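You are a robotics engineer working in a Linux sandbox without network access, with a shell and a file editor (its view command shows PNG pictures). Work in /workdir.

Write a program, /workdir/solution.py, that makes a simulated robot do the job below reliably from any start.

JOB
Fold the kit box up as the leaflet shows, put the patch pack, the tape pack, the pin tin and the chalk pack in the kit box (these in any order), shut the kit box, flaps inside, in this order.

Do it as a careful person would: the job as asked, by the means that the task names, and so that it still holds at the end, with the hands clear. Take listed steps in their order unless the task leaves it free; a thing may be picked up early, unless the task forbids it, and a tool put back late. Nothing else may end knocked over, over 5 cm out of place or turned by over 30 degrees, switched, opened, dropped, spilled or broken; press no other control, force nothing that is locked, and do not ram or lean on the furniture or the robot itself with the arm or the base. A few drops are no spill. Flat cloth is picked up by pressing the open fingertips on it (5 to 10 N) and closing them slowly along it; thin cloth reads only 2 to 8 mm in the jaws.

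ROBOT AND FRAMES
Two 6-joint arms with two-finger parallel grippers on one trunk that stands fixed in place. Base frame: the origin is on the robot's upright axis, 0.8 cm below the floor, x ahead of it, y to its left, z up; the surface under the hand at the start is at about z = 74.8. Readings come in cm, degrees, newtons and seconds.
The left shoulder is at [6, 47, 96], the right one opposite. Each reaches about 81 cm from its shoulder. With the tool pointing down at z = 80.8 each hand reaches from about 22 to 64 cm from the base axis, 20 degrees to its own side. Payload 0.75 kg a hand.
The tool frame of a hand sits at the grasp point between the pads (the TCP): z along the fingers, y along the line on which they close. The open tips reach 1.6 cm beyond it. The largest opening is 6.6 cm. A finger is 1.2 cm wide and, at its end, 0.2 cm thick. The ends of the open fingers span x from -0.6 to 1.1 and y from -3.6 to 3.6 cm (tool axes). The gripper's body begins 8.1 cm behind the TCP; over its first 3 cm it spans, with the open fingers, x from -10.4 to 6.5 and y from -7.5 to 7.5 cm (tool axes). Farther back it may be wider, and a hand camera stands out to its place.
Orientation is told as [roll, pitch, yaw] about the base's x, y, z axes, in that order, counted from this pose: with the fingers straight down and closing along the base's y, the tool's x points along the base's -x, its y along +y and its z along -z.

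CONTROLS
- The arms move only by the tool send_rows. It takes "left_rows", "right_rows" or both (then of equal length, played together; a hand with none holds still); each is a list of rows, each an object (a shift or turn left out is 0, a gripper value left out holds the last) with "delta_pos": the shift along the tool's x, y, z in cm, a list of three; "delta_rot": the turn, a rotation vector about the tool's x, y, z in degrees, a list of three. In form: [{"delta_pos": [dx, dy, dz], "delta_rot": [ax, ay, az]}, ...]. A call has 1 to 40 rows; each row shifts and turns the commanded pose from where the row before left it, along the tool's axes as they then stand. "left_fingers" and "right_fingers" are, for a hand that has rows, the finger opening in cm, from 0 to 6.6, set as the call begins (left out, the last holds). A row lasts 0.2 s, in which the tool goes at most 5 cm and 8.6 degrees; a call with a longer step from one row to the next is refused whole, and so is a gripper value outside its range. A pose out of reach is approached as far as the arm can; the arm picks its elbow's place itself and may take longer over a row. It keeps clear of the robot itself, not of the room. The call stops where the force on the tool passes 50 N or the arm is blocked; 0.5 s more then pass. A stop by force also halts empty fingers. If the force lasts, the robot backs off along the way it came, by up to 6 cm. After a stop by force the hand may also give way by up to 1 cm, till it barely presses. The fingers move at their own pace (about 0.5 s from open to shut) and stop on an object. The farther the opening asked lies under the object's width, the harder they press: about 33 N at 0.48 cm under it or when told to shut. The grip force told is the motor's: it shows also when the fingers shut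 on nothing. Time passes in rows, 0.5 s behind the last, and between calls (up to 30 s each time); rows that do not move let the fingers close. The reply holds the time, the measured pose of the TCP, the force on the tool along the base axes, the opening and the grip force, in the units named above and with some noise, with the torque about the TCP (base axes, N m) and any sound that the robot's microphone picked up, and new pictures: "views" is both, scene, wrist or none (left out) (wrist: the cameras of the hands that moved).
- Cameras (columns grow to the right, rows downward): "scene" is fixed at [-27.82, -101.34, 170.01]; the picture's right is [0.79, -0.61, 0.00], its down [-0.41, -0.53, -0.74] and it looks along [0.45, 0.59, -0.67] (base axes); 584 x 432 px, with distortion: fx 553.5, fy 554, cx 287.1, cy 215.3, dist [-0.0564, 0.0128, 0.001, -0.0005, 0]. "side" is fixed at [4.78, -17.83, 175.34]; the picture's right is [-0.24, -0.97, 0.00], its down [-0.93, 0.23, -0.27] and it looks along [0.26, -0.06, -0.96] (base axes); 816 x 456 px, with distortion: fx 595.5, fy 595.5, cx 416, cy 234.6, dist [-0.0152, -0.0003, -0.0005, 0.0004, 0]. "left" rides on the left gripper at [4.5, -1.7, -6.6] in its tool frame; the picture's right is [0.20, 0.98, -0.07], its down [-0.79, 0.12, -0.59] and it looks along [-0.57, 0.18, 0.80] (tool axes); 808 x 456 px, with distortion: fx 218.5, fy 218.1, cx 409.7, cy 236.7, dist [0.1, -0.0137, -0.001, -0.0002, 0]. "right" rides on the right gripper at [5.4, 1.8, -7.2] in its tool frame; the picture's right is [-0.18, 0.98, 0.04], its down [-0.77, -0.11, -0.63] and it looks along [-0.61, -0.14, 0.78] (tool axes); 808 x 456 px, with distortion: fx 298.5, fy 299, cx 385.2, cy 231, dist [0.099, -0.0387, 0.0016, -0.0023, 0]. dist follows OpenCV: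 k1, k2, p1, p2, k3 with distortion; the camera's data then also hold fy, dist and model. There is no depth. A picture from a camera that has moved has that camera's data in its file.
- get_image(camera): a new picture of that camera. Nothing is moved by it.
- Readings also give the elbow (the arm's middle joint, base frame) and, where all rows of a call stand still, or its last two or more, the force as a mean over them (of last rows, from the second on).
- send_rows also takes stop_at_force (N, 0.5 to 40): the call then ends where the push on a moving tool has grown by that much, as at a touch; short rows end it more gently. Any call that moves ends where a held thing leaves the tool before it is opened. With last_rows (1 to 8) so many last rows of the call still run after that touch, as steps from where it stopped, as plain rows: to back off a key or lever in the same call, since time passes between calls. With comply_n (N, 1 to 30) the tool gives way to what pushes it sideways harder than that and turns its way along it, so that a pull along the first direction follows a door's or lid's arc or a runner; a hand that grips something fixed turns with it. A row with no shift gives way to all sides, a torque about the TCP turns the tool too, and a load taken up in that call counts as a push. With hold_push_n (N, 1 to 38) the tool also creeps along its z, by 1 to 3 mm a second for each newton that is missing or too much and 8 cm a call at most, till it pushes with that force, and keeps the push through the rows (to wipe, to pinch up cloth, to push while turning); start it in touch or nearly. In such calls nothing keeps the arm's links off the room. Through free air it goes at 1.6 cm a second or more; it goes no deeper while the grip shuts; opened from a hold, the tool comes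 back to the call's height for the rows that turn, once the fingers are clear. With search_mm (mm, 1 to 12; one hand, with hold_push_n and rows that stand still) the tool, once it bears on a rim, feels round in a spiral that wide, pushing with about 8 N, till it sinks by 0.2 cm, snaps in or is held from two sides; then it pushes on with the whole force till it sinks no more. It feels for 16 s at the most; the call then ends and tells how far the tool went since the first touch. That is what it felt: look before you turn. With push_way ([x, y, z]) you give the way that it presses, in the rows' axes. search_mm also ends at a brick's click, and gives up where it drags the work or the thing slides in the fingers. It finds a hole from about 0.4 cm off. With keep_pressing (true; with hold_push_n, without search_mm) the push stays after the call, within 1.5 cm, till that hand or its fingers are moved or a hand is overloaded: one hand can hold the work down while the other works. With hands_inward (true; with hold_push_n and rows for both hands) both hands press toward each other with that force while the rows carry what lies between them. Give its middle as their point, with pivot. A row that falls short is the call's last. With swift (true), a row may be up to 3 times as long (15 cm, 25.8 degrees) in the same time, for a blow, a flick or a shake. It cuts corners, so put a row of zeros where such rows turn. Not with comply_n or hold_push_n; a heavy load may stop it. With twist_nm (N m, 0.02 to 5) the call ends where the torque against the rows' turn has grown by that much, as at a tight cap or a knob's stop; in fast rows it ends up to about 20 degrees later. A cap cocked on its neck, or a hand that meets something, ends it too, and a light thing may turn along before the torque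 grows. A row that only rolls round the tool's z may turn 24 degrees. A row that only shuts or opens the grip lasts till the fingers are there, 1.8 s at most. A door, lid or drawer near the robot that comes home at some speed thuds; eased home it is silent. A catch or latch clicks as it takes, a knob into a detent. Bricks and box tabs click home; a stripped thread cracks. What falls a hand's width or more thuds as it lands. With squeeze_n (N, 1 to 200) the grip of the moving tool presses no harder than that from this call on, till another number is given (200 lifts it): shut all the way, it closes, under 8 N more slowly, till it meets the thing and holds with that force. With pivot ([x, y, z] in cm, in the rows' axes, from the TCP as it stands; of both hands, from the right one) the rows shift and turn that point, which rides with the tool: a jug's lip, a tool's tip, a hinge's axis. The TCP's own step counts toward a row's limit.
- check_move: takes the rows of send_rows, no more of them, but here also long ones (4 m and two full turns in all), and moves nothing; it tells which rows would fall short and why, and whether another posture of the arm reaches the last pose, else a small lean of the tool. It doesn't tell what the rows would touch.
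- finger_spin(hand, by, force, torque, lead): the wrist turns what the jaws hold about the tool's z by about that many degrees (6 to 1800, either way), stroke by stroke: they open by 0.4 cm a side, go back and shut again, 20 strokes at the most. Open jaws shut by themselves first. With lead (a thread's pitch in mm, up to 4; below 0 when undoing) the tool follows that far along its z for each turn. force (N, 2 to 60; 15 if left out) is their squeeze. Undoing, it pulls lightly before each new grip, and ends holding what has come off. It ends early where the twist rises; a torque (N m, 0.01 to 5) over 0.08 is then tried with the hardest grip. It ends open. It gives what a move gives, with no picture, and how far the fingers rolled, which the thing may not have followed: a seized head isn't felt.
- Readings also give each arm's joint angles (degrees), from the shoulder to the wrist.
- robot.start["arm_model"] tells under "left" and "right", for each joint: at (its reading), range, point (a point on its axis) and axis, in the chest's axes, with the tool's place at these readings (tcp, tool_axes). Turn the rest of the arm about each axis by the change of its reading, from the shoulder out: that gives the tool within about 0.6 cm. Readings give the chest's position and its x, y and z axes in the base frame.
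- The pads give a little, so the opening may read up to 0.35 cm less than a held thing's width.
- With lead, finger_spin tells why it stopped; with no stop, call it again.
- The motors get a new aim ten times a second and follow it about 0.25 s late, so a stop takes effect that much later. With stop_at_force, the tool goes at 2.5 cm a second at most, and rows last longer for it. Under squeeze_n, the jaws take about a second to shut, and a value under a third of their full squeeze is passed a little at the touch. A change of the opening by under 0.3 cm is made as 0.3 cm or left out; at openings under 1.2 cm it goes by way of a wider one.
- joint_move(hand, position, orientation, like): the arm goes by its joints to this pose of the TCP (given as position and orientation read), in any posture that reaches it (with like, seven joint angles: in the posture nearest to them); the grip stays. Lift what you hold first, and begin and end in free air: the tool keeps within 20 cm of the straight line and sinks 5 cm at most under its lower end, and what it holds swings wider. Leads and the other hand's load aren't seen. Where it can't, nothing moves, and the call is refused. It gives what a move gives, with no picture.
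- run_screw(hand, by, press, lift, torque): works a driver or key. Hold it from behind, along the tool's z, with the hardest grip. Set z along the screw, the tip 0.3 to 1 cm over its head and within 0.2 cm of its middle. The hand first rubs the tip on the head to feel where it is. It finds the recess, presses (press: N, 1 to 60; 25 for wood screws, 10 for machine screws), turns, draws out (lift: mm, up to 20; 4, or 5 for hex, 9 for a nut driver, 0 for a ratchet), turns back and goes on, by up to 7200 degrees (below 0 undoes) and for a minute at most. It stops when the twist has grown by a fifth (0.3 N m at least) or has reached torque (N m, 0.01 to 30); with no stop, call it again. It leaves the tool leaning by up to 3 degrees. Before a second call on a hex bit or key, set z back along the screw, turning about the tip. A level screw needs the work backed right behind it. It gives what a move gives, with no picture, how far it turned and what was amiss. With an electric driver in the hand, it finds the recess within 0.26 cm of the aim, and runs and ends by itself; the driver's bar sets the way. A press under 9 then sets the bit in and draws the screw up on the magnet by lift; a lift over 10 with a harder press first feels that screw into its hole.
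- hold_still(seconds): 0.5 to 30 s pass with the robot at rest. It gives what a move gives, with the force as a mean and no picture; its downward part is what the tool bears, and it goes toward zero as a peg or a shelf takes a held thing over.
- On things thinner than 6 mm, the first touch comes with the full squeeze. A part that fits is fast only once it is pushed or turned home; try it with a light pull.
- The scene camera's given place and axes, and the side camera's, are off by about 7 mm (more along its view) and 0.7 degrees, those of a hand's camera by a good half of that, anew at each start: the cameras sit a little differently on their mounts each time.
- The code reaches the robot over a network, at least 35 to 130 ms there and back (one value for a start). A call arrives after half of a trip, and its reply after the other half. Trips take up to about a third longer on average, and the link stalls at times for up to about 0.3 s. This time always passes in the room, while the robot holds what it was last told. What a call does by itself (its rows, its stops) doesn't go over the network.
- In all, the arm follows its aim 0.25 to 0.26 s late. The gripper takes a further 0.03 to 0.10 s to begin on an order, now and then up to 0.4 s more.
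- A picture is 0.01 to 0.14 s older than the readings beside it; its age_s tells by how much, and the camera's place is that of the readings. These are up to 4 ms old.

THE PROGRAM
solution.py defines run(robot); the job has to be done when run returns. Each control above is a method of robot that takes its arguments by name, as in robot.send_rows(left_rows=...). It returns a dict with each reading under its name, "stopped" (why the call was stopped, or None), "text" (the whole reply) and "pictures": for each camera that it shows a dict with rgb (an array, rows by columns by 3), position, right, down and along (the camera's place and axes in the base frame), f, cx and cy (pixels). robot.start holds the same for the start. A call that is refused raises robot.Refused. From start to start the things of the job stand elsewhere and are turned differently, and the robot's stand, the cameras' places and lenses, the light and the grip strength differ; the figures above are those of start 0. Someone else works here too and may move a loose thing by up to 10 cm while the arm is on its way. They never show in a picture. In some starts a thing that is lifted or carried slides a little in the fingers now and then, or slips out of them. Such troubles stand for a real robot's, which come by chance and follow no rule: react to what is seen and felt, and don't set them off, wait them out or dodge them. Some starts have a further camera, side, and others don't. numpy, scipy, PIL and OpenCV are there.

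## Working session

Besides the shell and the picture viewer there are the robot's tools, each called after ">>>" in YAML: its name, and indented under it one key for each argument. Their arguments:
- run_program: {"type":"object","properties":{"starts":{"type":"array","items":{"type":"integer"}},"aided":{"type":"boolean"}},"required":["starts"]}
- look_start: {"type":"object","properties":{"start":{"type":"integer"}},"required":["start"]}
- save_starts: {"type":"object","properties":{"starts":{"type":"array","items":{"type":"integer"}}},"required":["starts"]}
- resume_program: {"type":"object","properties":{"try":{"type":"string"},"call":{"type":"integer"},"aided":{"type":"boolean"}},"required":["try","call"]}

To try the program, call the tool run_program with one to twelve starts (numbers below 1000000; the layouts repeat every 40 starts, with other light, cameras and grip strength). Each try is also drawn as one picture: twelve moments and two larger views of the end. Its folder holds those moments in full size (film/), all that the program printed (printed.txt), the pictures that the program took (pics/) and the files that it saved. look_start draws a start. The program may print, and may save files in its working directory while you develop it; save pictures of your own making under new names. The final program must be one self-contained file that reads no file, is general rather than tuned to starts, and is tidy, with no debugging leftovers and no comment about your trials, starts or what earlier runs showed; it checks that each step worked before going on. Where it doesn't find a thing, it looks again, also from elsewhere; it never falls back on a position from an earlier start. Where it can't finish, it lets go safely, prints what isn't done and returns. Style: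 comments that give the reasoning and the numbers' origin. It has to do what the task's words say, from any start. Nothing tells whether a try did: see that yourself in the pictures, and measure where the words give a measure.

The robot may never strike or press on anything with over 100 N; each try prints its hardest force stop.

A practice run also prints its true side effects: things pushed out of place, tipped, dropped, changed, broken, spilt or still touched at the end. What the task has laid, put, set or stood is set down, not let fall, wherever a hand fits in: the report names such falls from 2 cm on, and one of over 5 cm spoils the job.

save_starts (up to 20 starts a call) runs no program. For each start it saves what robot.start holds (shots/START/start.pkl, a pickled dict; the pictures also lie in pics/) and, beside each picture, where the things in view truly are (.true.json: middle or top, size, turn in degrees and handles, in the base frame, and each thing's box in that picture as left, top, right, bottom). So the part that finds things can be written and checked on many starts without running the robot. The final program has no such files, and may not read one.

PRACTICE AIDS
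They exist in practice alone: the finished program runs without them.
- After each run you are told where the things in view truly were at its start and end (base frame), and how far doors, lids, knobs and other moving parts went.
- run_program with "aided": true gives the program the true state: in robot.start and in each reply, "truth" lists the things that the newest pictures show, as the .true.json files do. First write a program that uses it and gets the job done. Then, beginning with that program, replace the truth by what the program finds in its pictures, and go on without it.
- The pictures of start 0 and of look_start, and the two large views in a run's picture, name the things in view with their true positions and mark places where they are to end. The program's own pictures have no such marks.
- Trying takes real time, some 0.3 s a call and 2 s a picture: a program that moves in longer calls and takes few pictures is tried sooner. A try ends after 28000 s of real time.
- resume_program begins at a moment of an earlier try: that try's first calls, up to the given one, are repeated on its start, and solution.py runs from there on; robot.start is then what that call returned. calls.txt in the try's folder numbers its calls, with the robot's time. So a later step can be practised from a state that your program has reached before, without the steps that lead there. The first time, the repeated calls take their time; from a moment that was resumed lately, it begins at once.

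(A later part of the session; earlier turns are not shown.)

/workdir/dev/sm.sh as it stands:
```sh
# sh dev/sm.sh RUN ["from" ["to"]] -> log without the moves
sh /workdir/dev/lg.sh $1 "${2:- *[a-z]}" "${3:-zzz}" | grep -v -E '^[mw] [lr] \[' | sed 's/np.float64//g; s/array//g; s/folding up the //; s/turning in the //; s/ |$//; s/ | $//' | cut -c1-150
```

>>> run_program:
  starts: [201,215,204,219,220,221,223,224,227,228]
  aided: true

```text
start 201: the program ran to its end; ended at 2906 s after 1488 calls; force stops 0; side effects: none; picture: runs/096_start201/film.png
truly, at the start (base frame, cm): kit box middle [36.5, -26.4, 73.4], turned 165.0 degrees; patch pack middle [54.2, 13.0, 74.3], turned -117.0 degrees; kit box inside top [36.4, -26.5, 73.6], turned 165.0 degrees; tape pack middle [47.8, 7.9, 74.2], turned -12.0 degrees; pin tin middle [30.7, 6.1, 74.3], turned 36.0 degrees; chalk pack middle [37.5, -3.2, 74.2], turned 74.0 degrees; kit box right side middle [25.5, -23.5, 73.4], turned to -0.0 degrees (shut 90.0, open 0.0); kit box front wall middle [39.2, -15.9, 73.4], turned to -0.0 degrees (shut 90.0, open 0.0); kit box wall top middle [40.0, -13.0, 73.4], turned to -0.0 degrees (shut 90.0, open 0.0); kit box right front ear middle [28.3, -13.1, 73.4], turned to -0.0 degrees (shut 90.0, open 0.0); kit box back wall middle [33.7, -36.9, 73.4], turned to -0.0 degrees (shut 90.0, open 0.0); kit box left side middle [47.4, -29.3, 73.4], turned to -0.0 degrees (shut 90.0, open 0.0); kit box inner wall middle [40.7, -10.2, 73.4], turned to -0.0 degrees (shut 90.0, open 0.0); kit box right back ear middle [22.8, -33.9, 73.4], turned to 0.0 degrees (shut 90.0, open 0.0); kit box left front ear middle [50.1, -18.9, 73.4], turned to -0.0 degrees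 (shut 90.0, open 0.0); leaflet middle [62.8, -26.4, 86.6], turned -102.0 degrees
truly, at the end (base frame, cm): kit box middle [44.2, -10.0, 73.4], turned 129.0 degrees; patch pack middle [40.8, -8.4, 74.6], turned 36.0 degrees; kit box inside top [44.1, -10.1, 73.6], turned 129.0 degrees; tape pack middle [44.5, -5.8, 74.5], turned 126.0 degrees; pin tin middle [50.0, -11.5, 74.6], turned -33.0 degrees; chalk pack middle [45.6, -14.4, 74.5], turned 47.0 degrees; kit box lid flap middle [35.5, -17.0, 92.4], turned to 102.7 degrees (shut 90.0, open 0.0); kit box left lid wing middle [41.5, -23.7, 85.6], turned to 68.4 degrees (shut 90.0, open 0.0); kit box lid middle [34.4, -17.8, 85.0], turned to 35.5 degrees (shut 90.0, open 0.0); reel rod middle [47.2, 42.6, 80.4], turned 87.0 degrees; rod collar middle [37.6, 36.1, 73.8], turned 72.0 degrees; rod collar middle [38.8, 42.8, 73.8], turned 82.0 degrees; side wall middle [50.7, 28.1, 79.0], turned -78.0 degrees; kit box right lid wing middle [30.1, -9.6, 85.6], turned to 63.0 degrees (shut 90.0, open 0.0); reel rod middle [56.4, 42.2, 80.4], turned 87.0 degrees; rod block middle [51.8, 42.4, 74.7], turned -93.0 degrees
truly, parts that move: kit box right side turns from 90 (shut) to 0 (open) degrees: -0 at the start, -0 to 139.3 on the way, 89.2 at the end; kit box front wall turns from 90 (shut) to 0 (open) degrees: -0 at the start, -0.1 to 94 on the way, 89.5 at the end; kit box wall top turns from 90 (shut) to 0 (open) degrees: -0 at the start, -0.4 to 94 on the way, 90.3 at the end; kit box right front ear turns from 90 (shut) to 0 (open) degrees: -0 at the start, -9.7 to 160.8 on the way, 89.6 at the end; kit box back wall turns from 90 (shut) to 0 (open) degrees: -0 at the start, -1.3 to 90.7 on the way, 48.3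 at the end; kit box left side turns from 90 (shut) to 0 (open) degrees: -0 at the start, -0 to 143.7 on the way, 90.5 at the end; kit box inner wall turns from 90 (shut) to 0 (open) degrees: -0 at the start, -0.4 to 139.5 on the way, 88.9 at the end; kit box right back ear turns from 90 (shut) to 0 (open) degrees: 0 at the start, -9.7 to 161.8 on the way, 89.1 at the end
Stopped: the box is not to be made out in the pictures. Not done: shutting the lid.
sim 2906 real 3035

start 215: the program ran to its end; ended at 3739 s after 1798 calls; force stops 0; side effects: none; picture: runs/096_start215/film.png
truly, at the start (base frame, cm): kit box middle [34.8, -26.0, 74.6], turned 172.0 degrees; patch pack middle [37.2, 22.2, 75.5], turned 22.0 degrees; kit box inside top [34.7, -26.1, 74.7], turned 172.0 degrees; tape pack middle [36.3, 0.7, 75.3], turned 25.0 degrees; pin tin middle [54.2, 9.2, 75.4], turned -153.0 degrees; chalk pack middle [46.0, 3.3, 75.4], turned 138.0 degrees; side wall middle [51.5, 22.1, 80.7], turned -130.0 degrees; kit box front wall middle [36.3, -15.2, 74.6], turned to -0.0 degrees (shut 90.0, open 0.0); kit box inner wall middle [37.1, -9.4, 74.6], turned to -0.0 degrees (shut 90.0, open 0.0); kit box wall top middle [36.7, -12.3, 74.6], turned to -0.0 degrees (shut 90.0, open 0.0); kit box left front ear middle [47.5, -16.9, 74.6], turned to -0.0 degrees (shut 90.0, open 0.0); kit box left side middle [46.0, -27.5, 74.6], turned to -0.0 degrees (shut 90.0, open 0.0); kit box right front ear middle [25.1, -13.7, 74.6], turned to -0.0 degrees (shut 90.0, open 0.0); kit box right side middle [23.6, -24.4, 74.6], turned to -0.0 degrees (shut 90.0, open 0.0); kit box back wall middle [33.2, -36.7, 74.6], turned to -0.0 degrees (shut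 90.0, open 0.0); side wall middle [55.5, 26.8, 80.7], turned -130.0 degrees
truly, at the end (base frame, cm): kit box middle [39.1, 1.1, 74.6], turned 159.0 degrees; patch pack middle [34.9, 0.3, 75.8], turned 160.0 degrees; kit box inside top [39.0, 1.0, 74.7], turned 159.0 degrees; tape pack middle [36.6, 6.7, 75.6], turned 158.0 degrees; pin tin middle [42.8, 4.9, 75.7], turned 6.0 degrees; chalk pack middle [42.0, -2.2, 75.7], turned 71.0 degrees; rod collar middle [36.1, 37.5, 74.9], turned 53.0 degrees; kit box lid flap middle [34.2, -11.5, 94.0], turned to 84.8 degrees (shut 90.0, open 0.0); reel rod middle [53.5, 39.6, 81.8], turned 79.0 degrees; kit box lid middle [34.1, -11.6, 85.9], turned to 28.1 degrees (shut 90.0, open 0.0); rod collar middle [43.9, 48.9, 74.9], turned 39.0 degrees; kit box left lid wing middle [42.9, -13.1, 86.7], turned to 73.6 degrees (shut 90.0, open 0.0); side wall middle [51.5, 22.1, 80.7], turned -130.0 degrees; kit box right lid wing middle [26.2, -6.8, 86.7], turned to 62.8 degrees (shut 90.0, open 0.0); side wall middle [55.5, 26.8, 80.7], turned -130.0 degrees; kit box wall top middle [41.9, 8.5, 79.9], turned to 83.5 degrees (shut 90.0, open 0.0)
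truly, parts that move: kit box front wall turns from 90 (shut) to 0 (open) degrees: -0 at the start, -0.1 to 91.6 on the way, 89.5 at the end; kit box inner wall turns from 90 (shut) to 0 (open) degrees: -0 at the start, -0.4 to 136.1 on the way, 95.6 at the end; kit box wall top turns from 90 (shut) to 0 (open) degrees: -0 at the start, -0.7 to 85.3 on the way, 83.5 at the end; kit box left front ear turns from 90 (shut) to 0 (open) degrees: -0 at the start, -13.3 to 159.3 on the way, 89.6 at the end; kit box left side turns from 90 (shut) to 0 (open) degrees: -0 at the start, -0 to 141 on the way, 88.9 at the end; kit box right front ear turns from 90 (shut) to 0 (open) degrees: -0 at the start, -6.8 to 163.7 on the way, 89.6 at the end; kit box right side turns from 90 (shut) to 0 (open) degrees: -0 at the start, -0 to 137.9 on the way, 91.4 at the end; kit box back wall turns from 90 (shut) to 0 (open) degrees: -0 at the start, -0.4 to 90.6 on the way, 47.3 at the end
Stopped: bringing the lid's wings inside did not succeed. Not done: bringing the lid's wings inside; shutting the lid.
sim 3739 real 4256

start 204: the program ran to its end; ended at 2573 s after 1313 calls; force stops 0; side effects: none; picture: runs/096_start204/film.png
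truly, at the start (base frame, cm): kit box middle [40.8, -18.9, 74.5], turned 170.0 degrees; patch pack middle [35.4, 16.0, 75.4], turned -98.0 degrees; kit box inside top [40.8, -19.1, 74.6], turned 170.0 degrees; tape pack middle [35.5, 5.6, 75.2], turned -8.0 degrees; pin tin middle [52.3, 8.3, 75.3], turned 110.0 degrees; chalk pack middle [54.8, 22.4, 75.3], turned -14.0 degrees; kit box right side middle [29.7, -16.9, 74.5], turned to -0.0 degrees (shut 90.0, open 0.0); kit box right front ear middle [31.6, -6.3, 74.5], turned to -0.0 degrees (shut 90.0, open 0.0); kit box front wall middle [42.7, -8.3, 74.5], turned to -0.0 degrees (shut 90.0, open 0.0); kit box wall top middle [43.3, -5.3, 74.5], turned to -0.0 degrees (shut 90.0, open 0.0); kit box inner wall middle [43.8, -2.4, 74.5], turned to -0.0 degrees (shut 90.0, open 0.0); kit box right back ear middle [27.8, -27.5, 74.5], turned to 0.0 degrees (shut 90.0, open 0.0); kit box back wall middle [38.9, -29.6, 74.5], turned to -0.0 degrees (shut 90.0, open 0.0); kit box left front ear middle [53.8, -10.3, 74.5], turned to -0.0 degrees (shut 90.0, open 0.0); kit box left side middle [52.0, -20.9, 74.5], turned to -0.0 degrees (shut 90.0, open 0.0); kit box left back ear middle [50.0, -31.5, 74.5], turned to 0.0 degrees (shut 90.0, open 0.0)
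truly, at the end (base frame, cm): kit box middle [40.0, -6.9, 74.5], turned 148.0 degrees; patch pack middle [36.1, -7.5, 75.7], turned -122.0 degrees; tape pack middle [38.8, -2.7, 75.5], turned 149.0 degrees; rod collar middle [37.4, 40.6, 74.8], turned 117.0 degrees; side wall middle [46.6, 37.0, 80.1], turned -58.0 degrees; rod collar middle [34.4, 51.6, 74.8], turned 140.0 degrees; reel rod middle [49.1, 47.8, 81.1], turned 91.0 degrees; side wall middle [49.5, 32.2, 80.1], turned -58.0 degrees; slotted block middle [48.1, 34.6, 75.5], turned -58.0 degrees; kit box back wall middle [35.6, -13.9, 77.2], turned to 87.0 degrees (shut 90.0, open 0.0); rod block middle [53.4, 47.9, 75.7], turned -89.0 degrees; reel rod middle [57.8, 47.9, 81.1], turned 91.0 degrees; kit box lid middle [39.5, -7.6, 81.0], turned to 84.2 degrees (shut 90.0, open 0.0); kit box left lid wing middle [46.9, -11.5, 79.0], turned to 87.7 degrees (shut 90.0, open 0.0)
truly, parts that move: kit box right side turns from 90 (shut) to 0 (open) degrees: -0 at the start, -0 to 137.4 on the way, 89 at the end; kit box right front ear turns from 90 (shut) to 0 (open) degrees: -0 at the start, -5.7 to 156.4 on the way, 89.6 at the end; kit box front wall turns from 90 (shut) to 0 (open) degrees: -0 at the start, -0.1 to 90.6 on the way, 89.5 at the end; kit box wall top turns from 90 (shut) to 0 (open) degrees: -0 at the start, -0.2 to 83.3 on the way, 80.3 at the end; kit box inner wall turns from 90 (shut) to 0 (open) degrees: -0 at the start, -0.4 to 134 on the way, 98.8 at the end; kit box right back ear turns from 90 (shut) to 0 (open) degrees: 0 at the start, -5.7 to 157 on the way, 89.6 at the end; kit box back wall turns from 90 (shut) to 0 (open) degrees: -0 at the start, -0.8 to 90.7 on the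 way, 87 at the end; kit box left front ear turns from 90 (shut) to 0 (open) degrees: -0 at the start, -7.3 to 155.5 on the way, 89.6 at the end
The kit box is folded, packed and shut.
sim 2573 real 2575

start 219: the program ran to its end; ended at 2609 s after 1360 calls; force stops 1, the hardest at 50 N; side effects: none; picture: runs/096_start219/film.png
truly, at the start (base frame, cm): kit box middle [35.6, -14.2, 74.2], turned 165.0 degrees; patch pack middle [47.4, 33.1, 75.0], turned 114.0 degrees; kit box inside top [35.6, -14.4, 74.3], turned 165.0 degrees; tape pack middle [58.4, 13.5, 74.9], turned 92.0 degrees; pin tin middle [33.9, 19.2, 75.1], turned -66.0 degrees; chalk pack middle [47.8, 23.6, 75.0], turned 128.0 degrees; side wall middle [51.7, 42.0, 80.0], turned -96.0 degrees; kit box front wall middle [38.5, -3.8, 74.2], turned to -0.0 degrees (shut 90.0, open 0.0); kit box wall top middle [39.3, -0.9, 74.2], turned to -0.0 degrees (shut 90.0, open 0.0); kit box right front ear middle [27.6, -0.9, 74.2], turned to -0.0 degrees (shut 90.0, open 0.0); kit box right side middle [24.7, -11.2, 74.2], turned to -0.0 degrees (shut 90.0, open 0.0); kit box inner wall middle [40.1, 1.9, 74.2], turned to -0.0 degrees (shut 90.0, open 0.0); kit box left front ear middle [49.4, -6.9, 74.2], turned to -0.0 degrees (shut 90.0, open 0.0); side wall middle [52.3, 47.8, 80.0], turned -96.0 degrees; kit box left side middle [46.5, -17.2, 74.2], turned to -0.0 degrees (shut 90.0, open 0.0); slotted block middle [52.0, 44.9, 75.2], turned -96.0 degrees
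truly, at the end (base frame, cm): kit box middle [37.0, -8.4, 74.2], turned 143.0 degrees; patch pack middle [33.5, -8.9, 75.3], turned -48.0 degrees; kit box inside top [36.9, -8.5, 74.3], turned 143.0 degrees; tape pack middle [36.4, -5.1, 75.2], turned -47.0 degrees; pin tin middle [42.3, -8.6, 75.4], turned 4.0 degrees; chalk pack middle [39.9, -12.9, 75.3], turned 49.0 degrees; kit box lid flap middle [27.3, -21.1, 92.8], turned to 87.3 degrees (shut 90.0, open 0.0); kit box left lid wing middle [36.0, -24.5, 85.8], turned to 68.7 degrees (shut 90.0, open 0.0); kit box lid middle [27.9, -20.4, 84.8], turned to 25.4 degrees (shut 90.0, open 0.0); kit box right lid wing middle [21.6, -13.6, 85.8], turned to 64.2 degrees (shut 90.0, open 0.0); rod collar middle [37.0, 50.4, 74.5], turned 86.0 degrees; side wall middle [51.7, 42.0, 80.0], turned -96.0 degrees; kit box left back ear middle [37.3, -18.1, 77.2], turned to 94.9 degrees (shut 90.0, open 0.0); side wall middle [52.3, 47.8, 80.0], turned -96.0 degrees; kit box back wall middle [30.9, -16.4, 76.0], turned to 41.8 degrees (shut 90.0, open 0.0); reel rod middle [49.5, 56.4, 80.9], turned 90.0 degrees
truly, parts that move: kit box front wall turns from 90 (shut) to 0 (open) degrees: -0 at the start, -0.1 to 91.5 on the way, 40 at the end; kit box wall top turns from 90 (shut) to 0 (open) degrees: -0 at the start, -0.3 to 91.8 on the way, 52.5 at the end; kit box right front ear turns from 90 (shut) to 0 (open) degrees: -0 at the start, -7.5 to 162.2 on the way, 88.6 at the end; kit box right side turns from 90 (shut) to 0 (open) degrees: -0 at the start, -0 to 138.3 on the way, 82 at the end; kit box inner wall turns from 90 (shut) to 0 (open) degrees: -0 at the start, -0.4 to 128.6 on the way, 63.9 at the end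; kit box left front ear turns from 90 (shut) to 0 (open) degrees: -0 at the start, -6.9 to 161.3 on the way, 82.6 at the end; kit box left side turns from 90 (shut) to 0 (open) degrees: -0 at the start, -0 to 138 on the way, 82.9 at the end; kit box back wall turns from 90 (shut) to 0 (open) degrees: -0 at the start, -1.5 to 93 on the way, 41.8 at the end
Stopped: the box is not to be made out in the pictures. Not done: bringing the lid's wings inside; shutting the lid.
sim 2609 real 2740

start 220: the program did not end by itself; ended at 186 s after 84 calls; force stops 0; side effects: none; picture: runs/096_start220/film.png
truly, at the start (base frame, cm): kit box middle [36.0, -23.6, 73.4], turned -175.0 degrees; patch pack middle [34.7, 16.8, 74.3], turned -60.0 degrees; kit box inside top [36.0, -23.7, 73.5], turned -175.0 degrees; tape pack middle [55.1, 3.7, 74.2], turned -62.0 degrees; pin tin middle [30.2, 7.8, 74.2], turned 109.0 degrees; chalk pack middle [26.6, 1.3, 74.2], turned 166.0 degrees; kit box front wall middle [35.0, -12.8, 73.4], turned to -0.0 degrees (shut 90.0, open 0.0); kit box wall top middle [34.7, -9.8, 73.4], turned to -0.0 degrees (shut 90.0, open 0.0); kit box right side middle [24.7, -24.6, 73.4], turned to -0.0 degrees (shut 90.0, open 0.0); kit box left side middle [47.3, -22.5, 73.4], turned to -0.0 degrees (shut 90.0, open 0.0); kit box back wall middle [37.0, -34.3, 73.4], turned to -0.0 degrees (shut 90.0, open 0.0); kit box right front ear middle [23.8, -13.9, 73.4], turned to -0.0 degrees (shut 90.0, open 0.0); kit box left front ear middle [46.3, -11.8, 73.4], turned to -0.0 degrees (shut 90.0, open 0.0); kit box inner wall middle [34.5, -6.9, 73.4], turned to -0.0 degrees (shut 90.0, open 0.0); kit box right back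 ear middle [25.7, -35.3, 73.4], turned to 0.0 degrees (shut 90.0, open 0.0); kit box left back ear middle [48.2, -33.2, 73.4], turned to 0.0 degrees (shut 90.0, open 0.0)
truly, at the end (base frame, cm): kit box middle [36.0, -23.6, 73.4], turned -175.0 degrees; patch pack middle [34.7, 16.8, 74.3], turned -60.0 degrees; kit box inside top [36.0, -23.7, 73.5], turned -175.0 degrees; tape pack middle [55.1, 3.7, 74.2], turned -62.0 degrees; pin tin middle [30.2, 7.8, 74.2], turned 109.0 degrees; chalk pack middle [26.6, 1.3, 74.2], turned 166.0 degrees; kit box left front ear middle [46.3, -11.8, 73.4], turned to -0.0 degrees (shut 90.0, open 0.0); kit box inner wall middle [34.5, -6.9, 73.4], turned to -0.0 degrees (shut 90.0, open 0.0); kit box wall top middle [34.7, -9.8, 73.4], turned to -0.0 degrees (shut 90.0, open 0.0); kit box front wall middle [35.0, -12.8, 73.4], turned to -0.0 degrees (shut 90.0, open 0.0); kit box left side middle [47.3, -22.5, 73.4], turned to -0.0 degrees (shut 90.0, open 0.0); side wall middle [46.8, 24.8, 79.1], turned -112.0 degrees; kit box right front ear middle [23.8, -13.9, 73.4], turned to -0.0 degrees (shut 90.0, open 0.0); slotted block middle [47.9, 27.5, 74.4], turned -112.0 degrees; kit box right lid wing middle [27.8, -45.9, 73.4], turned to 0.0 degrees (shut 90.0, open 0.0); leaflet middle [65.4, -25.0, 86.5], turned -93.0 degrees
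truly, parts that move: kit box front wall turns from 90 (shut) to 0 (open) degrees: -0 at the start, -0 to -0 on the way, -0 at the end; kit box wall top turns from 90 (shut) to 0 (open) degrees: -0 at the start, -0 to -0 on the way, -0 at the end; kit box right side turns from 90 (shut) to 0 (open) degrees: -0 at the start, -0 to -0 on the way, -0 at the end; kit box left side turns from 90 (shut) to 0 (open) degrees: -0 at the start, -0 to -0 on the way, -0 at the end; kit box back wall turns from 90 (shut) to 0 (open) degrees: -0 at the start, -0 to -0 on the way, -0 at the end; kit box right front ear turns from 90 (shut) to 0 (open) degrees: -0 at the start, -0 to -0 on the way, -0 at the end; kit box left front ear turns from 90 (shut) to 0 (open) degrees: -0 at the start, -0 to -0 on the way, -0 at the end; kit box inner wall turns from 90 (shut) to 0 (open) degrees: -0 at the start, -0 to -0 on the way, -0 at the end

start 221: the program ran to its end; ended at 2187 s after 1180 calls; force stops 0; side effects: none; picture: runs/096_start221/film.png
truly, at the start (base frame, cm): kit box middle [38.5, -10.6, 73.6], turned 170.0 degrees; patch pack middle [35.7, 28.8, 74.5], turned 119.0 degrees; kit box inside top [38.5, -10.7, 73.7], turned 170.0 degrees; tape pack middle [48.7, 17.7, 74.3], turned -111.0 degrees; pin tin middle [60.0, 18.8, 74.4], turned 78.0 degrees; chalk pack middle [56.2, 28.8, 74.4], turned -41.0 degrees; kit box right side middle [27.4, -8.5, 73.6], turned to -0.0 degrees (shut 90.0, open 0.0); side wall middle [50.2, 37.9, 79.5], turned -90.0 degrees; kit box right front ear middle [29.4, 2.0, 73.6], turned to -0.0 degrees (shut 90.0, open 0.0); kit box inner wall middle [41.6, 5.9, 73.6], turned to -0.0 degrees (shut 90.0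, open 0.0); kit box front wall middle [40.5, 0.1, 73.6], turned to -0.0 degrees (shut 90.0, open 0.0); kit box wall top middle [41.0, 3.0, 73.6], turned to -0.0 degrees (shut 90.0, open 0.0); kit box right back ear middle [25.5, -19.1, 73.6], turned to 0.0 degrees (shut 90.0, open 0.0); side wall middle [50.2, 43.8, 79.5], turned -90.0 degrees; slotted block middle [50.2, 40.8, 74.6], turned -90.0 degrees; kit box back wall middle [36.6, -21.2, 73.6], turned to -0.0 degrees (shut 90.0, open 0.0)
truly, at the end (base frame, cm): kit box inside top [37.1, -5.6, 73.7], turned 151.0 degrees; rod collar middle [33.1, 54.8, 73.9], turned 139.0 degrees; side wall middle [50.2, 37.9, 79.5], turned -90.0 degrees; side wall middle [50.2, 43.8, 79.5], turned -90.0 degrees; reel rod middle [47.9, 57.8, 80.0], turned 76.0 degrees; slotted block middle [50.2, 40.8, 74.6], turned -90.0 degrees; rod collar middle [32.0, 62.2, 73.9], turned 53.0 degrees; kit box back wall middle [33.2, -12.6, 76.3], turned to 90.2 degrees (shut 90.0, open 0.0); reel rod middle [56.2, 55.8, 80.0], turned 76.0 degrees; rod block middle [52.1, 56.8, 74.8], turned -104.0 degrees
truly, parts that move: kit box right side turns from 90 (shut) to 0 (open) degrees: -0 at the start, -0 to 139.9 on the way, 89.6 at the end; kit box right front ear turns from 90 (shut) to 0 (open) degrees: -0 at the start, -11 to 163.7 on the way, 89.6 at the end; kit box inner wall turns from 90 (shut) to 0 (open) degrees: -0 at the start, -0.4 to 134.6 on the way, 87.1 at the end; kit box front wall turns from 90 (shut) to 0 (open) degrees: -0 at the start, -0.1 to 91.5 on the way, 89.5 at the end; kit box wall top turns from 90 (shut) to 0 (open) degrees: -0 at the start, -0 to 93.9 on the way, 92.1 at the end; kit box right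 back ear turns from 90 (shut) to 0 (open) degrees: 0 at the start, -10.9 to 157.6 on the way, 90.2 at the end; kit box back wall turns from 90 (shut) to 0 (open) degrees: -0 at the start, -0.4 to 90.6 on the way, 90.2 at the end; kit box lid flap turns from 90 (shut) to 0 (open) degrees: 0 at the start, 0 to 171.5 on the way, 102.8 at the end
The kit box is folded, packed and shut.
sim 2187 real 2244

start 223: the program ran to its end; ended at 2360 s after 1207 calls; force stops 0; side effects: none; picture: runs/096_start223/film.png
truly, at the start (base frame, cm): kit box middle [39.4, -10.2, 73.6], turned 166.0 degrees; patch pack middle [47.5, 21.5, 74.5], turned -25.0 degrees; kit box inside top [39.4, -10.3, 73.8], turned 166.0 degrees; tape pack middle [39.4, 31.7, 74.3], turned -61.0 degrees; pin tin middle [57.2, 28.4, 74.5], turned 85.0 degrees; chalk pack middle [65.9, 22.3, 74.5], turned 98.0 degrees; kit box right side middle [28.5, -7.4, 73.6], turned to -0.0 degrees (shut 90.0, open 0.0); kit box right back ear middle [25.8, -17.8, 73.6], turned to 0.0 degrees (shut 90.0, open 0.0); kit box right front ear middle [31.1, 3.0, 73.6], turned to -0.0 degrees (shut 90.0, open 0.0); kit box back wall middle [36.8, -20.7, 73.6], turned to -0.0 degrees (shut 90.0, open 0.0); kit box front wall middle [42.1, 0.3, 73.6], turned to -0.0 degrees (shut 90.0, open 0.0); kit box wall top middle [42.8, 3.2, 73.6], turned to -0.0 degrees (shut 90.0, open 0.0); side wall middle [53.2, 37.7, 79.6], turned -82.0 degrees; kit box right lid wing middle [24.2, -28.5, 73.6], turned to 0.0 degrees (shut 90.0, open 0.0); kit box inner wall middle [43.6, 6.1, 73.6], turned to -0.0 degrees (shut 90.0, open 0.0); kit box left side middle [50.4, -13.0, 73.6], turned to -0.0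 degrees (shut 90.0, open 0.0)
truly, at the end (base frame, cm): kit box inside top [38.5, -8.9, 73.8], turned 149.0 degrees; rod collar middle [33.0, 54.1, 74.0], turned 131.0 degrees; reel rod middle [45.5, 57.5, 80.3], turned 99.0 degrees; side wall middle [52.3, 43.6, 79.6], turned -82.0 degrees; side wall middle [53.2, 37.7, 79.6], turned -82.0 degrees; kit box back wall middle [34.4, -15.8, 76.3], turned to 90.5 degrees (shut 90.0, open 0.0); rod collar middle [36.1, 61.1, 74.0], turned 83.0 degrees; slotted block middle [52.8, 40.6, 74.7], turned -82.0 degrees; reel rod middle [54.2, 58.9, 80.3], turned 99.0 degrees; rod block middle [49.9, 58.2, 74.9], turned -81.0 degrees; kit box lid middle [38.4, -9.2, 78.6], turned to 92.1 degrees (shut 90.0, open 0.0); kit box left lid wing middle [45.6, -13.2, 76.6], turned to 88.0 degrees (shut 90.0, open 0.0)
truly, parts that move: kit box right side turns from 90 (shut) to 0 (open) degrees: -0 at the start, -0 to 140.5 on the way, 89.7 at the end; kit box right back ear turns from 90 (shut) to 0 (open) degrees: 0 at the start, -12.1 to 157.2 on the way, 93.7 at the end; kit box right front ear turns from 90 (shut) to 0 (open) degrees: -0 at the start, -12.2 to 168.8 on the way, 89.6 at the end; kit box back wall turns from 90 (shut) to 0 (open) degrees: -0 at the start, -1.2 to 90.6 on the way, 90.5 at the end; kit box front wall turns from 90 (shut) to 0 (open) degrees: -0 at the start, -0.1 to 92.8 on the way, 89.5 at the end; kit box wall top turns from 90 (shut) to 0 (open) degrees: -0 at the start, -0.5 to 92 on the way, 90.6 at the end; kit box right lid wing turns from 90 (shut) to 0 (open) degrees: 0 at the start, 0 to 106.7 on the way, 88 at the end; kit box inner wall turns from 90 (shut) to 0 (open) degrees: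 -0 at the start, -0.3 to 130.8 on the way, 88.6 at the end
The kit box is folded, packed and shut.
sim 2359 real 2348

start 224: the program ran to its end; ended at 2585 s after 1362 calls; force stops 1, the hardest at 50 N; side effects: none; picture: runs/096_start224/film.png
truly, at the start (base frame, cm): kit box middle [35.2, -18.6, 73.6], turned -171.0 degrees; patch pack middle [39.6, 14.5, 74.5], turned -150.0 degrees; kit box inside top [35.2, -18.7, 73.8], turned -171.0 degrees; tape pack middle [44.0, 32.9, 74.5], turned -28.0 degrees; pin tin middle [24.9, 10.9, 74.5], turned 30.0 degrees; chalk pack middle [28.0, 29.5, 74.4], turned -163.0 degrees; kit box front wall middle [33.6, -7.9, 73.6], turned to -0.0 degrees (shut 90.0, open 0.0); kit box wall top middle [33.1, -4.9, 73.6], turned to -0.0 degrees (shut 90.0, open 0.0); side wall middle [34.8, 39.6, 79.1], turned -74.0 degrees; kit box inner wall middle [32.7, -2.0, 73.6], turned to -0.0 degrees (shut 90.0, open 0.0); kit box right front ear middle [22.4, -9.6, 73.6], turned to -0.0 degrees (shut 90.0, open 0.0); kit box right side middle [24.0, -20.3, 73.6], turned to -0.0 degrees (shut 90.0, open 0.0); kit box left front ear middle [44.7, -6.2, 73.6], turned to -0.0 degrees (shut 90.0, open 0.0); kit box left side middle [46.4, -16.9, 73.6], turned to -0.0 degrees (shut 90.0, open 0.0); side wall middle [33.2, 44.9, 79.1], turned -74.0 degrees; kit box back wall middle [36.8, -29.3, 73.6], turned to -0.0 degrees (shut 90.0, open 0.0)
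truly, at the end (base frame, cm): kit box middle [38.9, -3.7, 73.6], turned 150.0 degrees; kit box inside top [38.9, -3.8, 73.8], turned 150.0 degrees; tape pack middle [37.9, 0.6, 74.8], turned -30.0 degrees; pin tin middle [44.5, -2.0, 74.8], turned 122.0 degrees; side wall middle [34.8, 39.6, 79.1], turned -74.0 degrees; side wall middle [33.2, 44.9, 79.1], turned -74.0 degrees; reel rod middle [25.8, 51.0, 79.9], turned 118.0 degrees; reel rod middle [33.1, 54.8, 79.9], turned 118.0 degrees; slotted block middle [34.0, 42.3, 74.6], turned -74.0 degrees; rod block middle [29.4, 52.9, 74.8], turned -62.0 degrees; kit box back wall middle [34.8, -10.7, 76.3], turned to 89.0 degrees (shut 90.0, open 0.0); dispenser base middle [29.0, 69.5, 74.8], turned -62.0 degrees; kit box right front ear middle [38.0, 6.0, 76.3], turned to 89.6 degrees (shut 90.0, open 0.0)
truly, parts that move: kit box front wall turns from 90 (shut) to 0 (open) degrees: -0 at the start, -0.1 to 91 on the way, 89.5 at the end; kit box wall top turns from 90 (shut) to 0 (open) degrees: -0 at the start, -0.5 to 88.4 on the way, 87.4 at the end; kit box inner wall turns from 90 (shut) to 0 (open) degrees: -0 at the start, -0.4 to 134.5 on the way, 91.9 at the end; kit box right front ear turns from 90 (shut) to 0 (open) degrees: -0 at the start, -17 to 161.1 on the way, 89.6 at the end; kit box right side turns from 90 (shut) to 0 (open) degrees: -0 at the start, -0 to 142.9 on the way, 89.6 at the end; kit box left front ear turns from 90 (shut) to 0 (open) degrees: -0 at the start, -10 to 163.5 on the way, 89.6 at the end; kit box left side turns from 90 (shut) to 0 (open) degrees: -0 at the start, -0 to 139.5 on the way, 89 at the end; kit box back wall turns from 90 (shut) to 0 (open) degrees: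 -0 at the start, -1 to 90.8 on the way, 89 at the end
The kit box is folded, packed and shut.
sim 2585 real 2615

start 227: the program ran to its end; ended at 3141 s after 1717 calls; force stops 0; side effects: none; picture: runs/096_start227/film.png
truly, at the start (base frame, cm): kit box middle [44.4, -17.7, 75.1], turned 178.0 degrees; patch pack middle [30.4, 3.1, 75.9], turned 97.0 degrees; kit box inside top [44.4, -17.8, 75.2], turned 178.0 degrees; tape pack middle [49.3, 14.8, 75.8], turned 6.0 degrees; pin tin middle [28.6, 11.1, 76.0], turned -65.0 degrees; chalk pack middle [45.3, 5.0, 75.8], turned 150.0 degrees; kit box right side middle [33.1, -17.3, 75.1], turned to -0.0 degrees (shut 90.0, open 0.0); kit box right front ear middle [33.5, -6.5, 75.1], turned to -0.0 degrees (shut 90.0, open 0.0); kit box right back ear middle [32.8, -28.0, 75.1], turned to 0.0 degrees (shut 90.0, open 0.0); kit box front wall middle [44.8, -6.8, 75.1], turned to -0.0 degrees (shut 90.0, open 0.0); kit box wall top middle [44.9, -3.9, 75.1], turned to -0.0 degrees (shut 90.0, open 0.0); kit box back wall middle [44.1, -28.5, 75.1], turned to -0.0 degrees (shut 90.0, open 0.0); side wall middle [46.7, 31.0, 80.6], turned -23.0 degrees; kit box inner wall middle [45.0, -0.9, 75.1], turned to -0.0 degrees (shut 90.0, open 0.0); side wall middle [51.8, 28.9, 80.6], turned -23.0 degrees; slotted block middle [49.3, 29.9, 76.0], turned -23.0 degrees
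truly, at the end (base frame, cm): kit box middle [35.6, -2.6, 75.1], turned 151.0 degrees; patch pack middle [32.4, -2.6, 76.2], turned 62.0 degrees; kit box inside top [35.5, -2.8, 75.2], turned 151.0 degrees; tape pack middle [34.7, 2.1, 76.1], turned 152.0 degrees; pin tin middle [42.2, -1.6, 76.3], turned 75.0 degrees; chalk pack middle [37.5, -7.3, 76.1], turned 60.0 degrees; reel rod middle [38.9, 44.3, 81.5], turned 93.0 degrees; rod collar middle [24.8, 38.3, 75.4], turned 41.0 degrees; rod collar middle [31.8, 39.8, 75.4], turned 93.0 degrees; reel rod middle [47.4, 44.8, 81.5], turned 93.0 degrees; side wall middle [46.7, 31.0, 80.6], turned -23.0 degrees; rod block middle [43.1, 44.6, 76.2], turned -87.0 degrees; side wall middle [51.8, 28.9, 80.6], turned -23.0 degrees; slotted block middle [49.3, 29.9, 76.0], turned -23.0 degrees; dispenser base middle [41.7, 57.8, 76.1], turned -82.0 degrees; kit box back wall middle [31.6, -10.0, 77.7], turned to 85.8 degrees (shut 90.0, open 0.0)
truly, parts that move: kit box right side turns from 90 (shut) to 0 (open) degrees: -0 at the start, -0 to 138.8 on the way, 89.1 at the end; kit box right front ear turns from 90 (shut) to 0 (open) degrees: -0 at the start, -8.7 to 159.6 on the way, 89.6 at the end; kit box right back ear turns from 90 (shut) to 0 (open) degrees: 0 at the start, -8.6 to 156 on the way, 89.3 at the end; kit box front wall turns from 90 (shut) to 0 (open) degrees: -0 at the start, -0.1 to 90.6 on the way, 89.5 at the end; kit box wall top turns from 90 (shut) to 0 (open) degrees: -0 at the start, -0.4 to 89.4 on the way, 87.6 at the end; kit box back wall turns from 90 (shut) to 0 (open) degrees: -0 at the start, -1.4 to 90.6 on the way, 85.8 at the end; kit box inner wall turns from 90 (shut)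 to 0 (open) degrees: -0 at the start, -0.4 to 127.6 on the way, 91.6 at the end; kit box left side turns from 90 (shut) to 0 (open) degrees: -0 at the start, -0 to 140.3 on the way, 89.1 at the end
Stopped: shutting the lid did not succeed. Not done: shutting the lid.
sim 3140 real 3496

start 228: the program ran to its end; ended at 2727 s after 1448 calls; force stops 0; side effects: none; picture: runs/096_start228/film.png
truly, at the start (base frame, cm): kit box middle [35.8, -18.2, 74.4], turned -174.0 degrees; patch pack middle [57.1, 15.5, 75.2], turned -70.0 degrees; kit box inside top [35.8, -18.3, 74.5], turned -174.0 degrees; tape pack middle [47.3, 20.6, 75.1], turned -81.0 degrees; pin tin middle [32.3, 16.5, 75.2], turned -148.0 degrees; chalk pack middle [44.8, 7.9, 75.3], turned 163.0 degrees; kit box front wall middle [34.7, -7.4, 74.4], turned to -0.0 degrees (shut 90.0, open 0.0); kit box wall top middle [34.4, -4.4, 74.4], turned to -0.0 degrees (shut 90.0, open 0.0); kit box inner wall middle [34.1, -1.5, 74.4], turned to -0.0 degrees (shut 90.0, open 0.0); kit box right front ear middle [23.4, -8.6, 74.4], turned to -0.0 degrees (shut 90.0, open 0.0); kit box left front ear middle [45.9, -6.3, 74.4], turned to -0.0 degrees (shut 90.0, open 0.0); side wall middle [47.9, 29.7, 79.9], turned -107.0 degrees; kit box right side middle [24.5, -19.3, 74.4], turned to 0.0 degrees (shut 90.0, open 0.0); kit box left side middle [47.0, -17.0, 74.4], turned to -0.0 degrees (shut 90.0, open 0.0); side wall middle [49.5, 35.0, 79.9], turned -107.0 degrees; kit box back wall middle [36.9, -28.9, 74.4], turned to -0.0 degrees (shut 90.0, open 0.0)
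truly, at the end (base frame, cm): kit box middle [38.5, -5.1, 74.4], turned 147.0 degrees; patch pack middle [34.4, -8.1, 75.5], turned 136.0 degrees; kit box inside top [38.4, -5.3, 74.5], turned 147.0 degrees; tape pack middle [38.0, -3.9, 75.4], turned -45.0 degrees; pin tin middle [43.9, -6.8, 75.5], turned -5.0 degrees; chalk pack middle [39.8, -11.4, 75.6], turned 50.0 degrees; kit box lid flap middle [30.6, -17.2, 93.5], turned to 88.5 degrees (shut 90.0, open 0.0); reel rod middle [42.6, 46.0, 81.6], turned 81.0 degrees; kit box left lid wing middle [39.1, -20.4, 86.4], turned to 69.7 degrees (shut 90.0, open 0.0); rod collar middle [30.9, 44.2, 74.8], turned 74.0 degrees; kit box lid middle [30.7, -17.0, 85.5], turned to 27.4 degrees (shut 90.0, open 0.0); rod collar middle [34.8, 50.8, 74.8], turned 125.0 degrees; side wall middle [47.9, 29.7, 79.9], turned -107.0 degrees; side wall middle [49.5, 35.0, 79.9], turned -107.0 degrees; reel rod middle [51.9, 44.4, 81.6], turned 81.0 degrees; kit box right lid wing middle [23.7, -10.7, 86.3], turned to 56.1 degrees (shut 90.0, open 0.0)
truly, parts that move: kit box front wall turns from 90 (shut) to 0 (open) degrees: -0 at the start, -0.1 to 93.5 on the way, 52.9 at the end; kit box wall top turns from 90 (shut) to 0 (open) degrees: -0 at the start, -0.4 to 93.7 on the way, 47.6 at the end; kit box inner wall turns from 90 (shut) to 0 (open) degrees: -0 at the start, -0.5 to 130.9 on the way, 66.5 at the end; kit box right front ear turns from 90 (shut) to 0 (open) degrees: -0 at the start, -12.6 to 165.4 on the way, 86.2 at the end; kit box left front ear turns from 90 (shut) to 0 (open) degrees: -0 at the start, -8.6 to 157.6 on the way, 89.6 at the end; kit box right side turns from 90 (shut) to 0 (open) degrees: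 0 at the start, 0 to 140.7 on the way, 84.8 at the end; kit box left side turns from 90 (shut) to 0 (open) degrees: -0 at the start, -0 to 138.8 on the way, 84.5 at the end; kit box back wall turns from 90 (shut) to 0 (open) degrees: -0 at the start, -0.5 to 90.2 on the way, 45.1 at the end
Stopped: the box is not to be made out in the pictures. Not done: bringing the lid's wings inside; shutting the lid.
sim 2727 real 2926
```

```bash
cd /workdir; for r in 201 215 204 219 221 223 224 227 228; do echo "== $r"; sh dev/sm.sh 096_start$r | sed -n '/wings inside/,$p' | grep -v "look[0-9]" | cut -c1-135 | head -24; done; cat runs/096_start220/log.txt | tail -3; cat runs/096_start220/printed.txt | tail -3; tail -2 runs/096_start220/calls.txt; cat dev/lg.sh
```

```text
== 201
bringing the lid's wings inside
moving the box to [36.0, -8.0, -30.0]
[2335] look .42 [36 -7.7 -29.9] d[0 .3 .1]
[2352] look .56 [36.1 -7.8 -29.5] d[.1 .2 .5]
a wing stands on its side wall
[2465] look .50 [38.8 -1.8 -26.8] d[.7 2.5 2.7] ba=43(46) li=28(25) tu=100(103) fw=67(68) nw=63(62)
moving the box to [36.0, -8.0, -30.0]
[2501] look .48 [36 -8.3 -30.4] d[0 -.3 -.4]
a wing stands on its side wall
[2596] look .17 [37.9 -4.5 -28.6] d[-.1 .3 1.8] ba=58(46) li=32(33) tu=101(100) fw=80(68) nw=88(63)
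[2612] look .22 [36.3 -7.5 -27.9] d[-1.7 -2.7 2.5] ba=85(46?) li=8(33) tu=106(100) fw=57(68) nw=63(63)
moving the box to [36.0, -8.0, -30.0]
the box seems to have been moved
[2663] look .62 [39.7 -1 -28.6] d[0 .1 -.4] ba=44(46) li=34(33) tu=93(100) fw=65(68) nw=62(63)
moving the box to [36.0, -8.0, -30.0]
[2696] look .49 [36 -8.2 -30.3] d[0 -.2 -.3]
[2765] look .61 [37.1 -7.5 -33.9] d[.1 -1 -3.6] ba=94(79) li=40(56) tu=95(98) fw=87(89) nw=62(85)
shutting the lid
the left hand did not get where it was sent
while letting go, the move was stopped in row 5 (left hand): the arm was blocked (hand on something outside); the commanded pose is now
[2802] look .10 [39.3 -6.2 -48.6] d[2.1 1.3 -14.7] ba=83(81) li=85(35) | fw=68 nw=63
[2821] look .10 [39 -6.9 -43.2] d[1.9 .6 -9.3] ba=91(55) li=53(38)
Stopped: the box is not to be made out in the pictures Not done: shutting the lid.
sim 2906 real 3035
== 215
bringing the lid's wings inside
moving the box to [36.0, -8.0, -30.0]
the box seems to have been moved
[2603] look .58 [37.2 3.1 18.1] d[-.4 -.1 1.4] ba=41(41) li=5(6) tu=103(104) fw=60(64) nw=66(62)
moving the box to [36.0, -8.0, -30.0]
[2640] look .28 [36.4 -7.7 -28] d[.4 .3 2]
[2664] look .45 [36.4 -7.9 -29.2] d[.4 .1 .8]
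a wing stands on its side wall
[2788] look .40 [37.8 -3.3 -29.5] d[-.6 1.1 -.3] ba=49(45) li=16(21) tu=101(104) fw=64(70) nw=79(62)
[2819] look .55 [38.4 -3.3 -29] d[0 1.1 .2] ba=42(45) li=24(21) tu=101(104) fw=70(70) nw=62(62)
moving the box to [36.0, -8.0, -30.0]
[2881] look .51 [35.8 -7.9 -28.6] d[-.2 .1 1.4]
a wing stands on its side wall
[3000] look .40 [37.7 -1.4 -25.2] d[-.1 3 3.4] ba=54(45) li=12(22) tu=103(100) fw=68(71) nw=75(62)
[3032] look .52 [38.2 -1.4 -24.4] d[.4 3 4.2] ba=42(45) li=26(22) tu=99(100) fw=72(71) nw=63(62)
moving the box to [36.0, -8.0, -30.0]
the box seems to have been moved
[3087] look .63 [37.8 -1.1 -24.6] d[-.3 .3 -.2] ba=42(45) li=25(22) tu=98(100) fw=65(71) nw=64(62)
moving the box to [36.0, -8.0, -30.0]
[3121] look .38 [36.5 -7.8 -30.4] d[.5 .2 -.4]
[3157] look .44 [36.1 -7.8 -28.2] d[.1 .2 1.8]
a wing stands on its side wall
[3283] look -.09 [36.4 -5.4 -20.8] d[-1.6 -1.1 7.4] ba=92(46) li=8(24) tu=60(94) fw=68(72) nw=44(62)
[3314] look -.31 [36.8 -5.9 -17.1] d[-1.2 -1.6 11.1] ba=72(46) li=70(24) tu=96(94) fw=67(72) nw=75(62)
== 204
bringing the lid's wings inside
moving the box to [38.0, -10.0, -30.0]
[2268] look .69 [37.9 -10 -29.7] d[-.1 0 .3]
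[2337] look .76 [38.9 -8.5 -32.3] d[.1 -.3 -2.6] ba=90(90) li=49(49) tu=108(102) fw=86(86) nw=87(86)
shutting the lid
[2402] look .66 [39.1 -7.8 -33] d[.2 .7 -.6] ba=86(87) li=83(82) | nbe=90
[2454] look .63 [39.2 -7.7 -33] d[.1 .2 0] ba=85(86) li=84(83)
[2504] look .64 [39.2 -7.6 -33] d[0 .1 0] ba=85(86) li=84(83)
[2555] look .66 [39.4 -7.3 -33.2] d[.2 .2 -.2] ba=86(87) li=85(84)
The kit box is folded, packed and shut.
sim 2573 real 2575
== 219
bringing the lid's wings inside
moving the box to [36.0, -8.0, -30.0]
[2079] look .63 [36.4 -7.4 -27.3] d[.4 .6 2.7]
a wing stands on its side wall
[2193] look .32 [38.1 -2.5 -22.7] d[-.1 1.3 4.5] ba=55(44) li=8(23) tu=102(91) fw=65(54) nw=69(64) | ri=47
[2216] look .43 [38 -2.6 -22.7] d[-.3 1.3 4.6] ba=60(44) li=1(23) tu=99(91) fw=45(54) nw=62(64)
moving the box to [36.0, -8.0, -30.0]
the box seems to have been moved
[2263] look .57 [38.5 -2.7 -22.9] d[.5 -.1 -.2] ba=52(44) li=11(23) tu=97(91) fw=38(54) nw=57(64)
moving the box to [36.0, -8.0, -30.0]
[2292] look .38 [36.7 -8.2 -28.4] d[.7 -.2 1.6]
[2307] look .28 [36.6 -7.7 -27.8] d[.6 .3 2.2]
[2377] look .27 [36.5 -5.7 -20.2] d[-1.1 .8 8.2] ba=89(93) li=64(52) tu=94(87) fw=60(72) nw=87(78)
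[2398] look .39 [39.1 -5.8 -37.1] d[1.4 .6 -8.7] ba=50(92) li=88(52) tu=62(87) fw=62(72?) nw=74(78)
the box seems to have been moved
[2485] look .04 [39.1 -5.1 -38.5] d[0 .7 -1.4] ba=73(41) li=85(25) tu=66(87) fw=63(68) nw=81(64)
[2517] look .22 [39.2 -5.3 -39.3] d[.1 .5 -2.2] ba=82(41) li=93(25) tu=68(87) fw=54(68) nw=83(64)
Stopped: the box is not to be made out in the pictures Not done: bringing the lid's wings inside; shutting the lid.
sim 2609 real 2740
== 221
bringing the lid's wings inside
moving the box to [36.0, -8.0, -30.0]
[2033] look .53 [36 -8 -29.6] d[0 0 .4]
[2104] look .57 [37 -6.7 -30.8] d[0 -.4 -1.2] ba=89(90) li=50(49) tu=101(103) fw=84(87) nw=83(87)
shutting the lid
[2169] look .57 [37 -6.1 -30.4] d[0 .6 .3] ba=88(90) li=94(92)
The kit box is folded, packed and shut.
sim 2187 real 2244
== 223
bringing the lid's wings inside
moving the box to [38.0, -10.0, -30.0]
[2211] look .72 [38 -10.1 -28.9] d[0 -.1 1.1]
[2276] look .71 [38.4 -9 -32.1] d[-.5 -.7 -3.3] ba=90(90) li=46(46) tu=103(103) fw=88(86) nw=76(87)
shutting the lid
[2343] look .53 [38.7 -8.8 -31] d[.3 .3 1.2] ba=90(90) li=92(92)
The kit box is folded, packed and shut.
sim 2359 real 2348
== 224
bringing the lid's wings inside
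moving the box to [36.0, -8.0, -30.0]
the box seems to have been moved
[2230] look .58 [38 3.2 16.4] d[0 0 -.2] ba=42(40) li=3(6) tu=102(103) fw=61(60) nw=65(62)
moving the box to [36.0, -8.0, -30.0]
[2266] look .46 [36.2 -7.7 -29] d[.2 .3 1]
[2283] look .55 [36.4 -7.8 -28.8] d[.4 .2 1.2]
[2371] look .61 [38.4 -4.6 -29.5] d[.1 -.3 -.7] ba=90(90) li=49(49) tu=104(103) fw=85(86) nw=87(88)
shutting the lid
[2436] look .38 [38.5 -4.1 -30.2] d[.1 .5 -.7] ba=90(89) li=84(85)
[2458] look .36 [38.7 -3.6 -30.3] d[.4 1 -.8] ba=84(89?) li=90(85)
[2530] look .36 [39.1 -3.3 -30.4] d[.6 .8 -.2] ba=87(89) li=87(86)
[2548] look .44 [39 -3.4 -30.3] d[.5 .7 -.1] ba=88(89) li=86(86)
The kit box is folded, packed and shut.
sim 2585 real 2615
== 227
bringing the lid's wings inside
moving the box to [38.0, -6.0, -37.5]
[2167] look .57 [37.8 -5.9 -37.4] d[-.2 .1 .1]
a wing stands on its side wall
[2263] look .35 [40.1 -2.7 -37.1] d[-.2 0 .3] ba=31(44) li=44(22) tu=99(103) fw=69(67) nw=66(64)
[2284] look .75 [41.2 -1.2 -37] d[.9 1.5 .4] ba=42(44) li=24(22) tu=103(103) fw=67(67) nw=67(64)
moving the box to [38.0, -6.0, -37.5]
[2339] look .48 [38 -5.9 -37.5] d[0 .1 0]
a wing stands on its side wall
[2434] look .67 [41.6 -.2 -35.7] d[1.2 2.5 1.8] ba=43(44) li=22(23) tu=101(104) fw=71(69) nw=65(64)
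moving the box to [38.0, -6.0, -37.5]
[2466] look .50 [37.8 -5.9 -37.2] d[-.2 .1 .3]
a wing stands on its side wall
[2563] look .67 [41.8 .2 -34.9] d[1.5 2.9 2.3] ba=44(46) li=25(24) tu=100(104) fw=72(70) nw=66(64)
moving the box to [38.0, -6.0, -37.5]
[2595] look .45 [37.9 -6 -37.6] d[-.1 0 -.1]
[2609] look .54 [37.9 -5.9 -37.3] d[-.1 .1 .2]
[2693] look .70 [40 -3.3 -38.6] d[-.3 -.5 -1.2] ba=94(84) li=45(55) tu=102(103) fw=87(86) nw=88(86)
shutting the lid
[2750] look .46 [41 -2.1 -38.6] d[.9 1.2 -.1] ba=84(85) li=71(69)
[2814] look .45 [40.9 -2.2 -38.6] d[-.1 -.1 0] ba=83(85) li=71(70)
[2832] look .58 [40.9 -2.2 -38.7] d[0 -.1 -.1] ba=84(85?) li=71(70)
[2917] look .48 [41.1 -1.8 -38.9] d[.1 .4 -.2] ba=84(85) li=71(70)
[2981] look .46 [40.9 -1.9 -38.8] d[-.1 0 .1] ba=84(85) li=71(70)
== 228
bringing the lid's wings inside
moving the box to [36.0, -8.0, -30.0]
[2148] look .46 [36.3 -7.6 -29.2] d[.3 .4 .8]
[2169] look .52 [36.4 -7.7 -29.3] d[.4 .3 .7]
a wing stands on its side wall
[2270] look .02 [40 -1.3 -14.2] d[1.7 2.9 15.2] ba=88(43) li=2(20) tu=99(102) fw=68(68) nw=67(62)
[2295] look -.03 [40 -.9 -13.2] d[1.7 3.3 16.1] ba=84(43) li=6(20) tu=58(102) fw=60(68) nw=83(62)
moving the box to [36.0, -8.0, -30.0]
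[2348] look .49 [36.5 -7.4 -29.2] d[.5 .6 .8]
a wing stands on its side wall
[2455] look .54 [35.8 -4.8 -20.7] d[-2.6 -.9 8.4] ba=46(43) li=17(23) tu=96(98) fw=72(68) nw=72(62)
moving the box to [36.0, -8.0, -30.0]
the box seems to have been moved
[2494] look .53 [35.8 -4.8 -21] d[-.1 0 -.2] ba=45(43?) li=19(23) tu=100(98) fw=68(68) nw=58(62)
moving the box to [36.0, -8.0, -30.0]
[2531] look .57 [36 -7.9 -30.5] d[0 .1 -.5]
a wing stands on its side wall
[2627] look .27 [40.3 -2.6 -33.6] d[2.3 1.8 -3] ba=47(45) li=8(27) tu=96(88) fw=63(69) nw=84(56) | fr=52 ri=47
[2642] look .27 [40.4 -2.7 -33.4] d[2.3 1.7 -2.9] ba=47(45?) li=8(27) tu=96(88) fw=88(69) nw=68(56)
Stopped: the box is not to be made out in the pictures Not done: bringing the lid's wings inside; shutting the lid.
sim 2727 real 2926
   calibrate 0.91
   find () {} True
   find () {} True
83 184.7 s joint_move
84 185.5 s send_rows
# sh dev/lg.sh RUN "from" "to"  -> compact log section
awk "/^$3/{if(p)exit} /^$2/{p=1} p" /workdir/runs/$1/log.txt | sed 's/^ *//; s/  */ /g; s/\[ /[/g; s/ \]/]/g; s/-0\.\([] ]\)/0\1/g; s/\.\([] ]\)/\1/g; s/\([^0-9]\)0\./\1./g' | cut -c1-170
```

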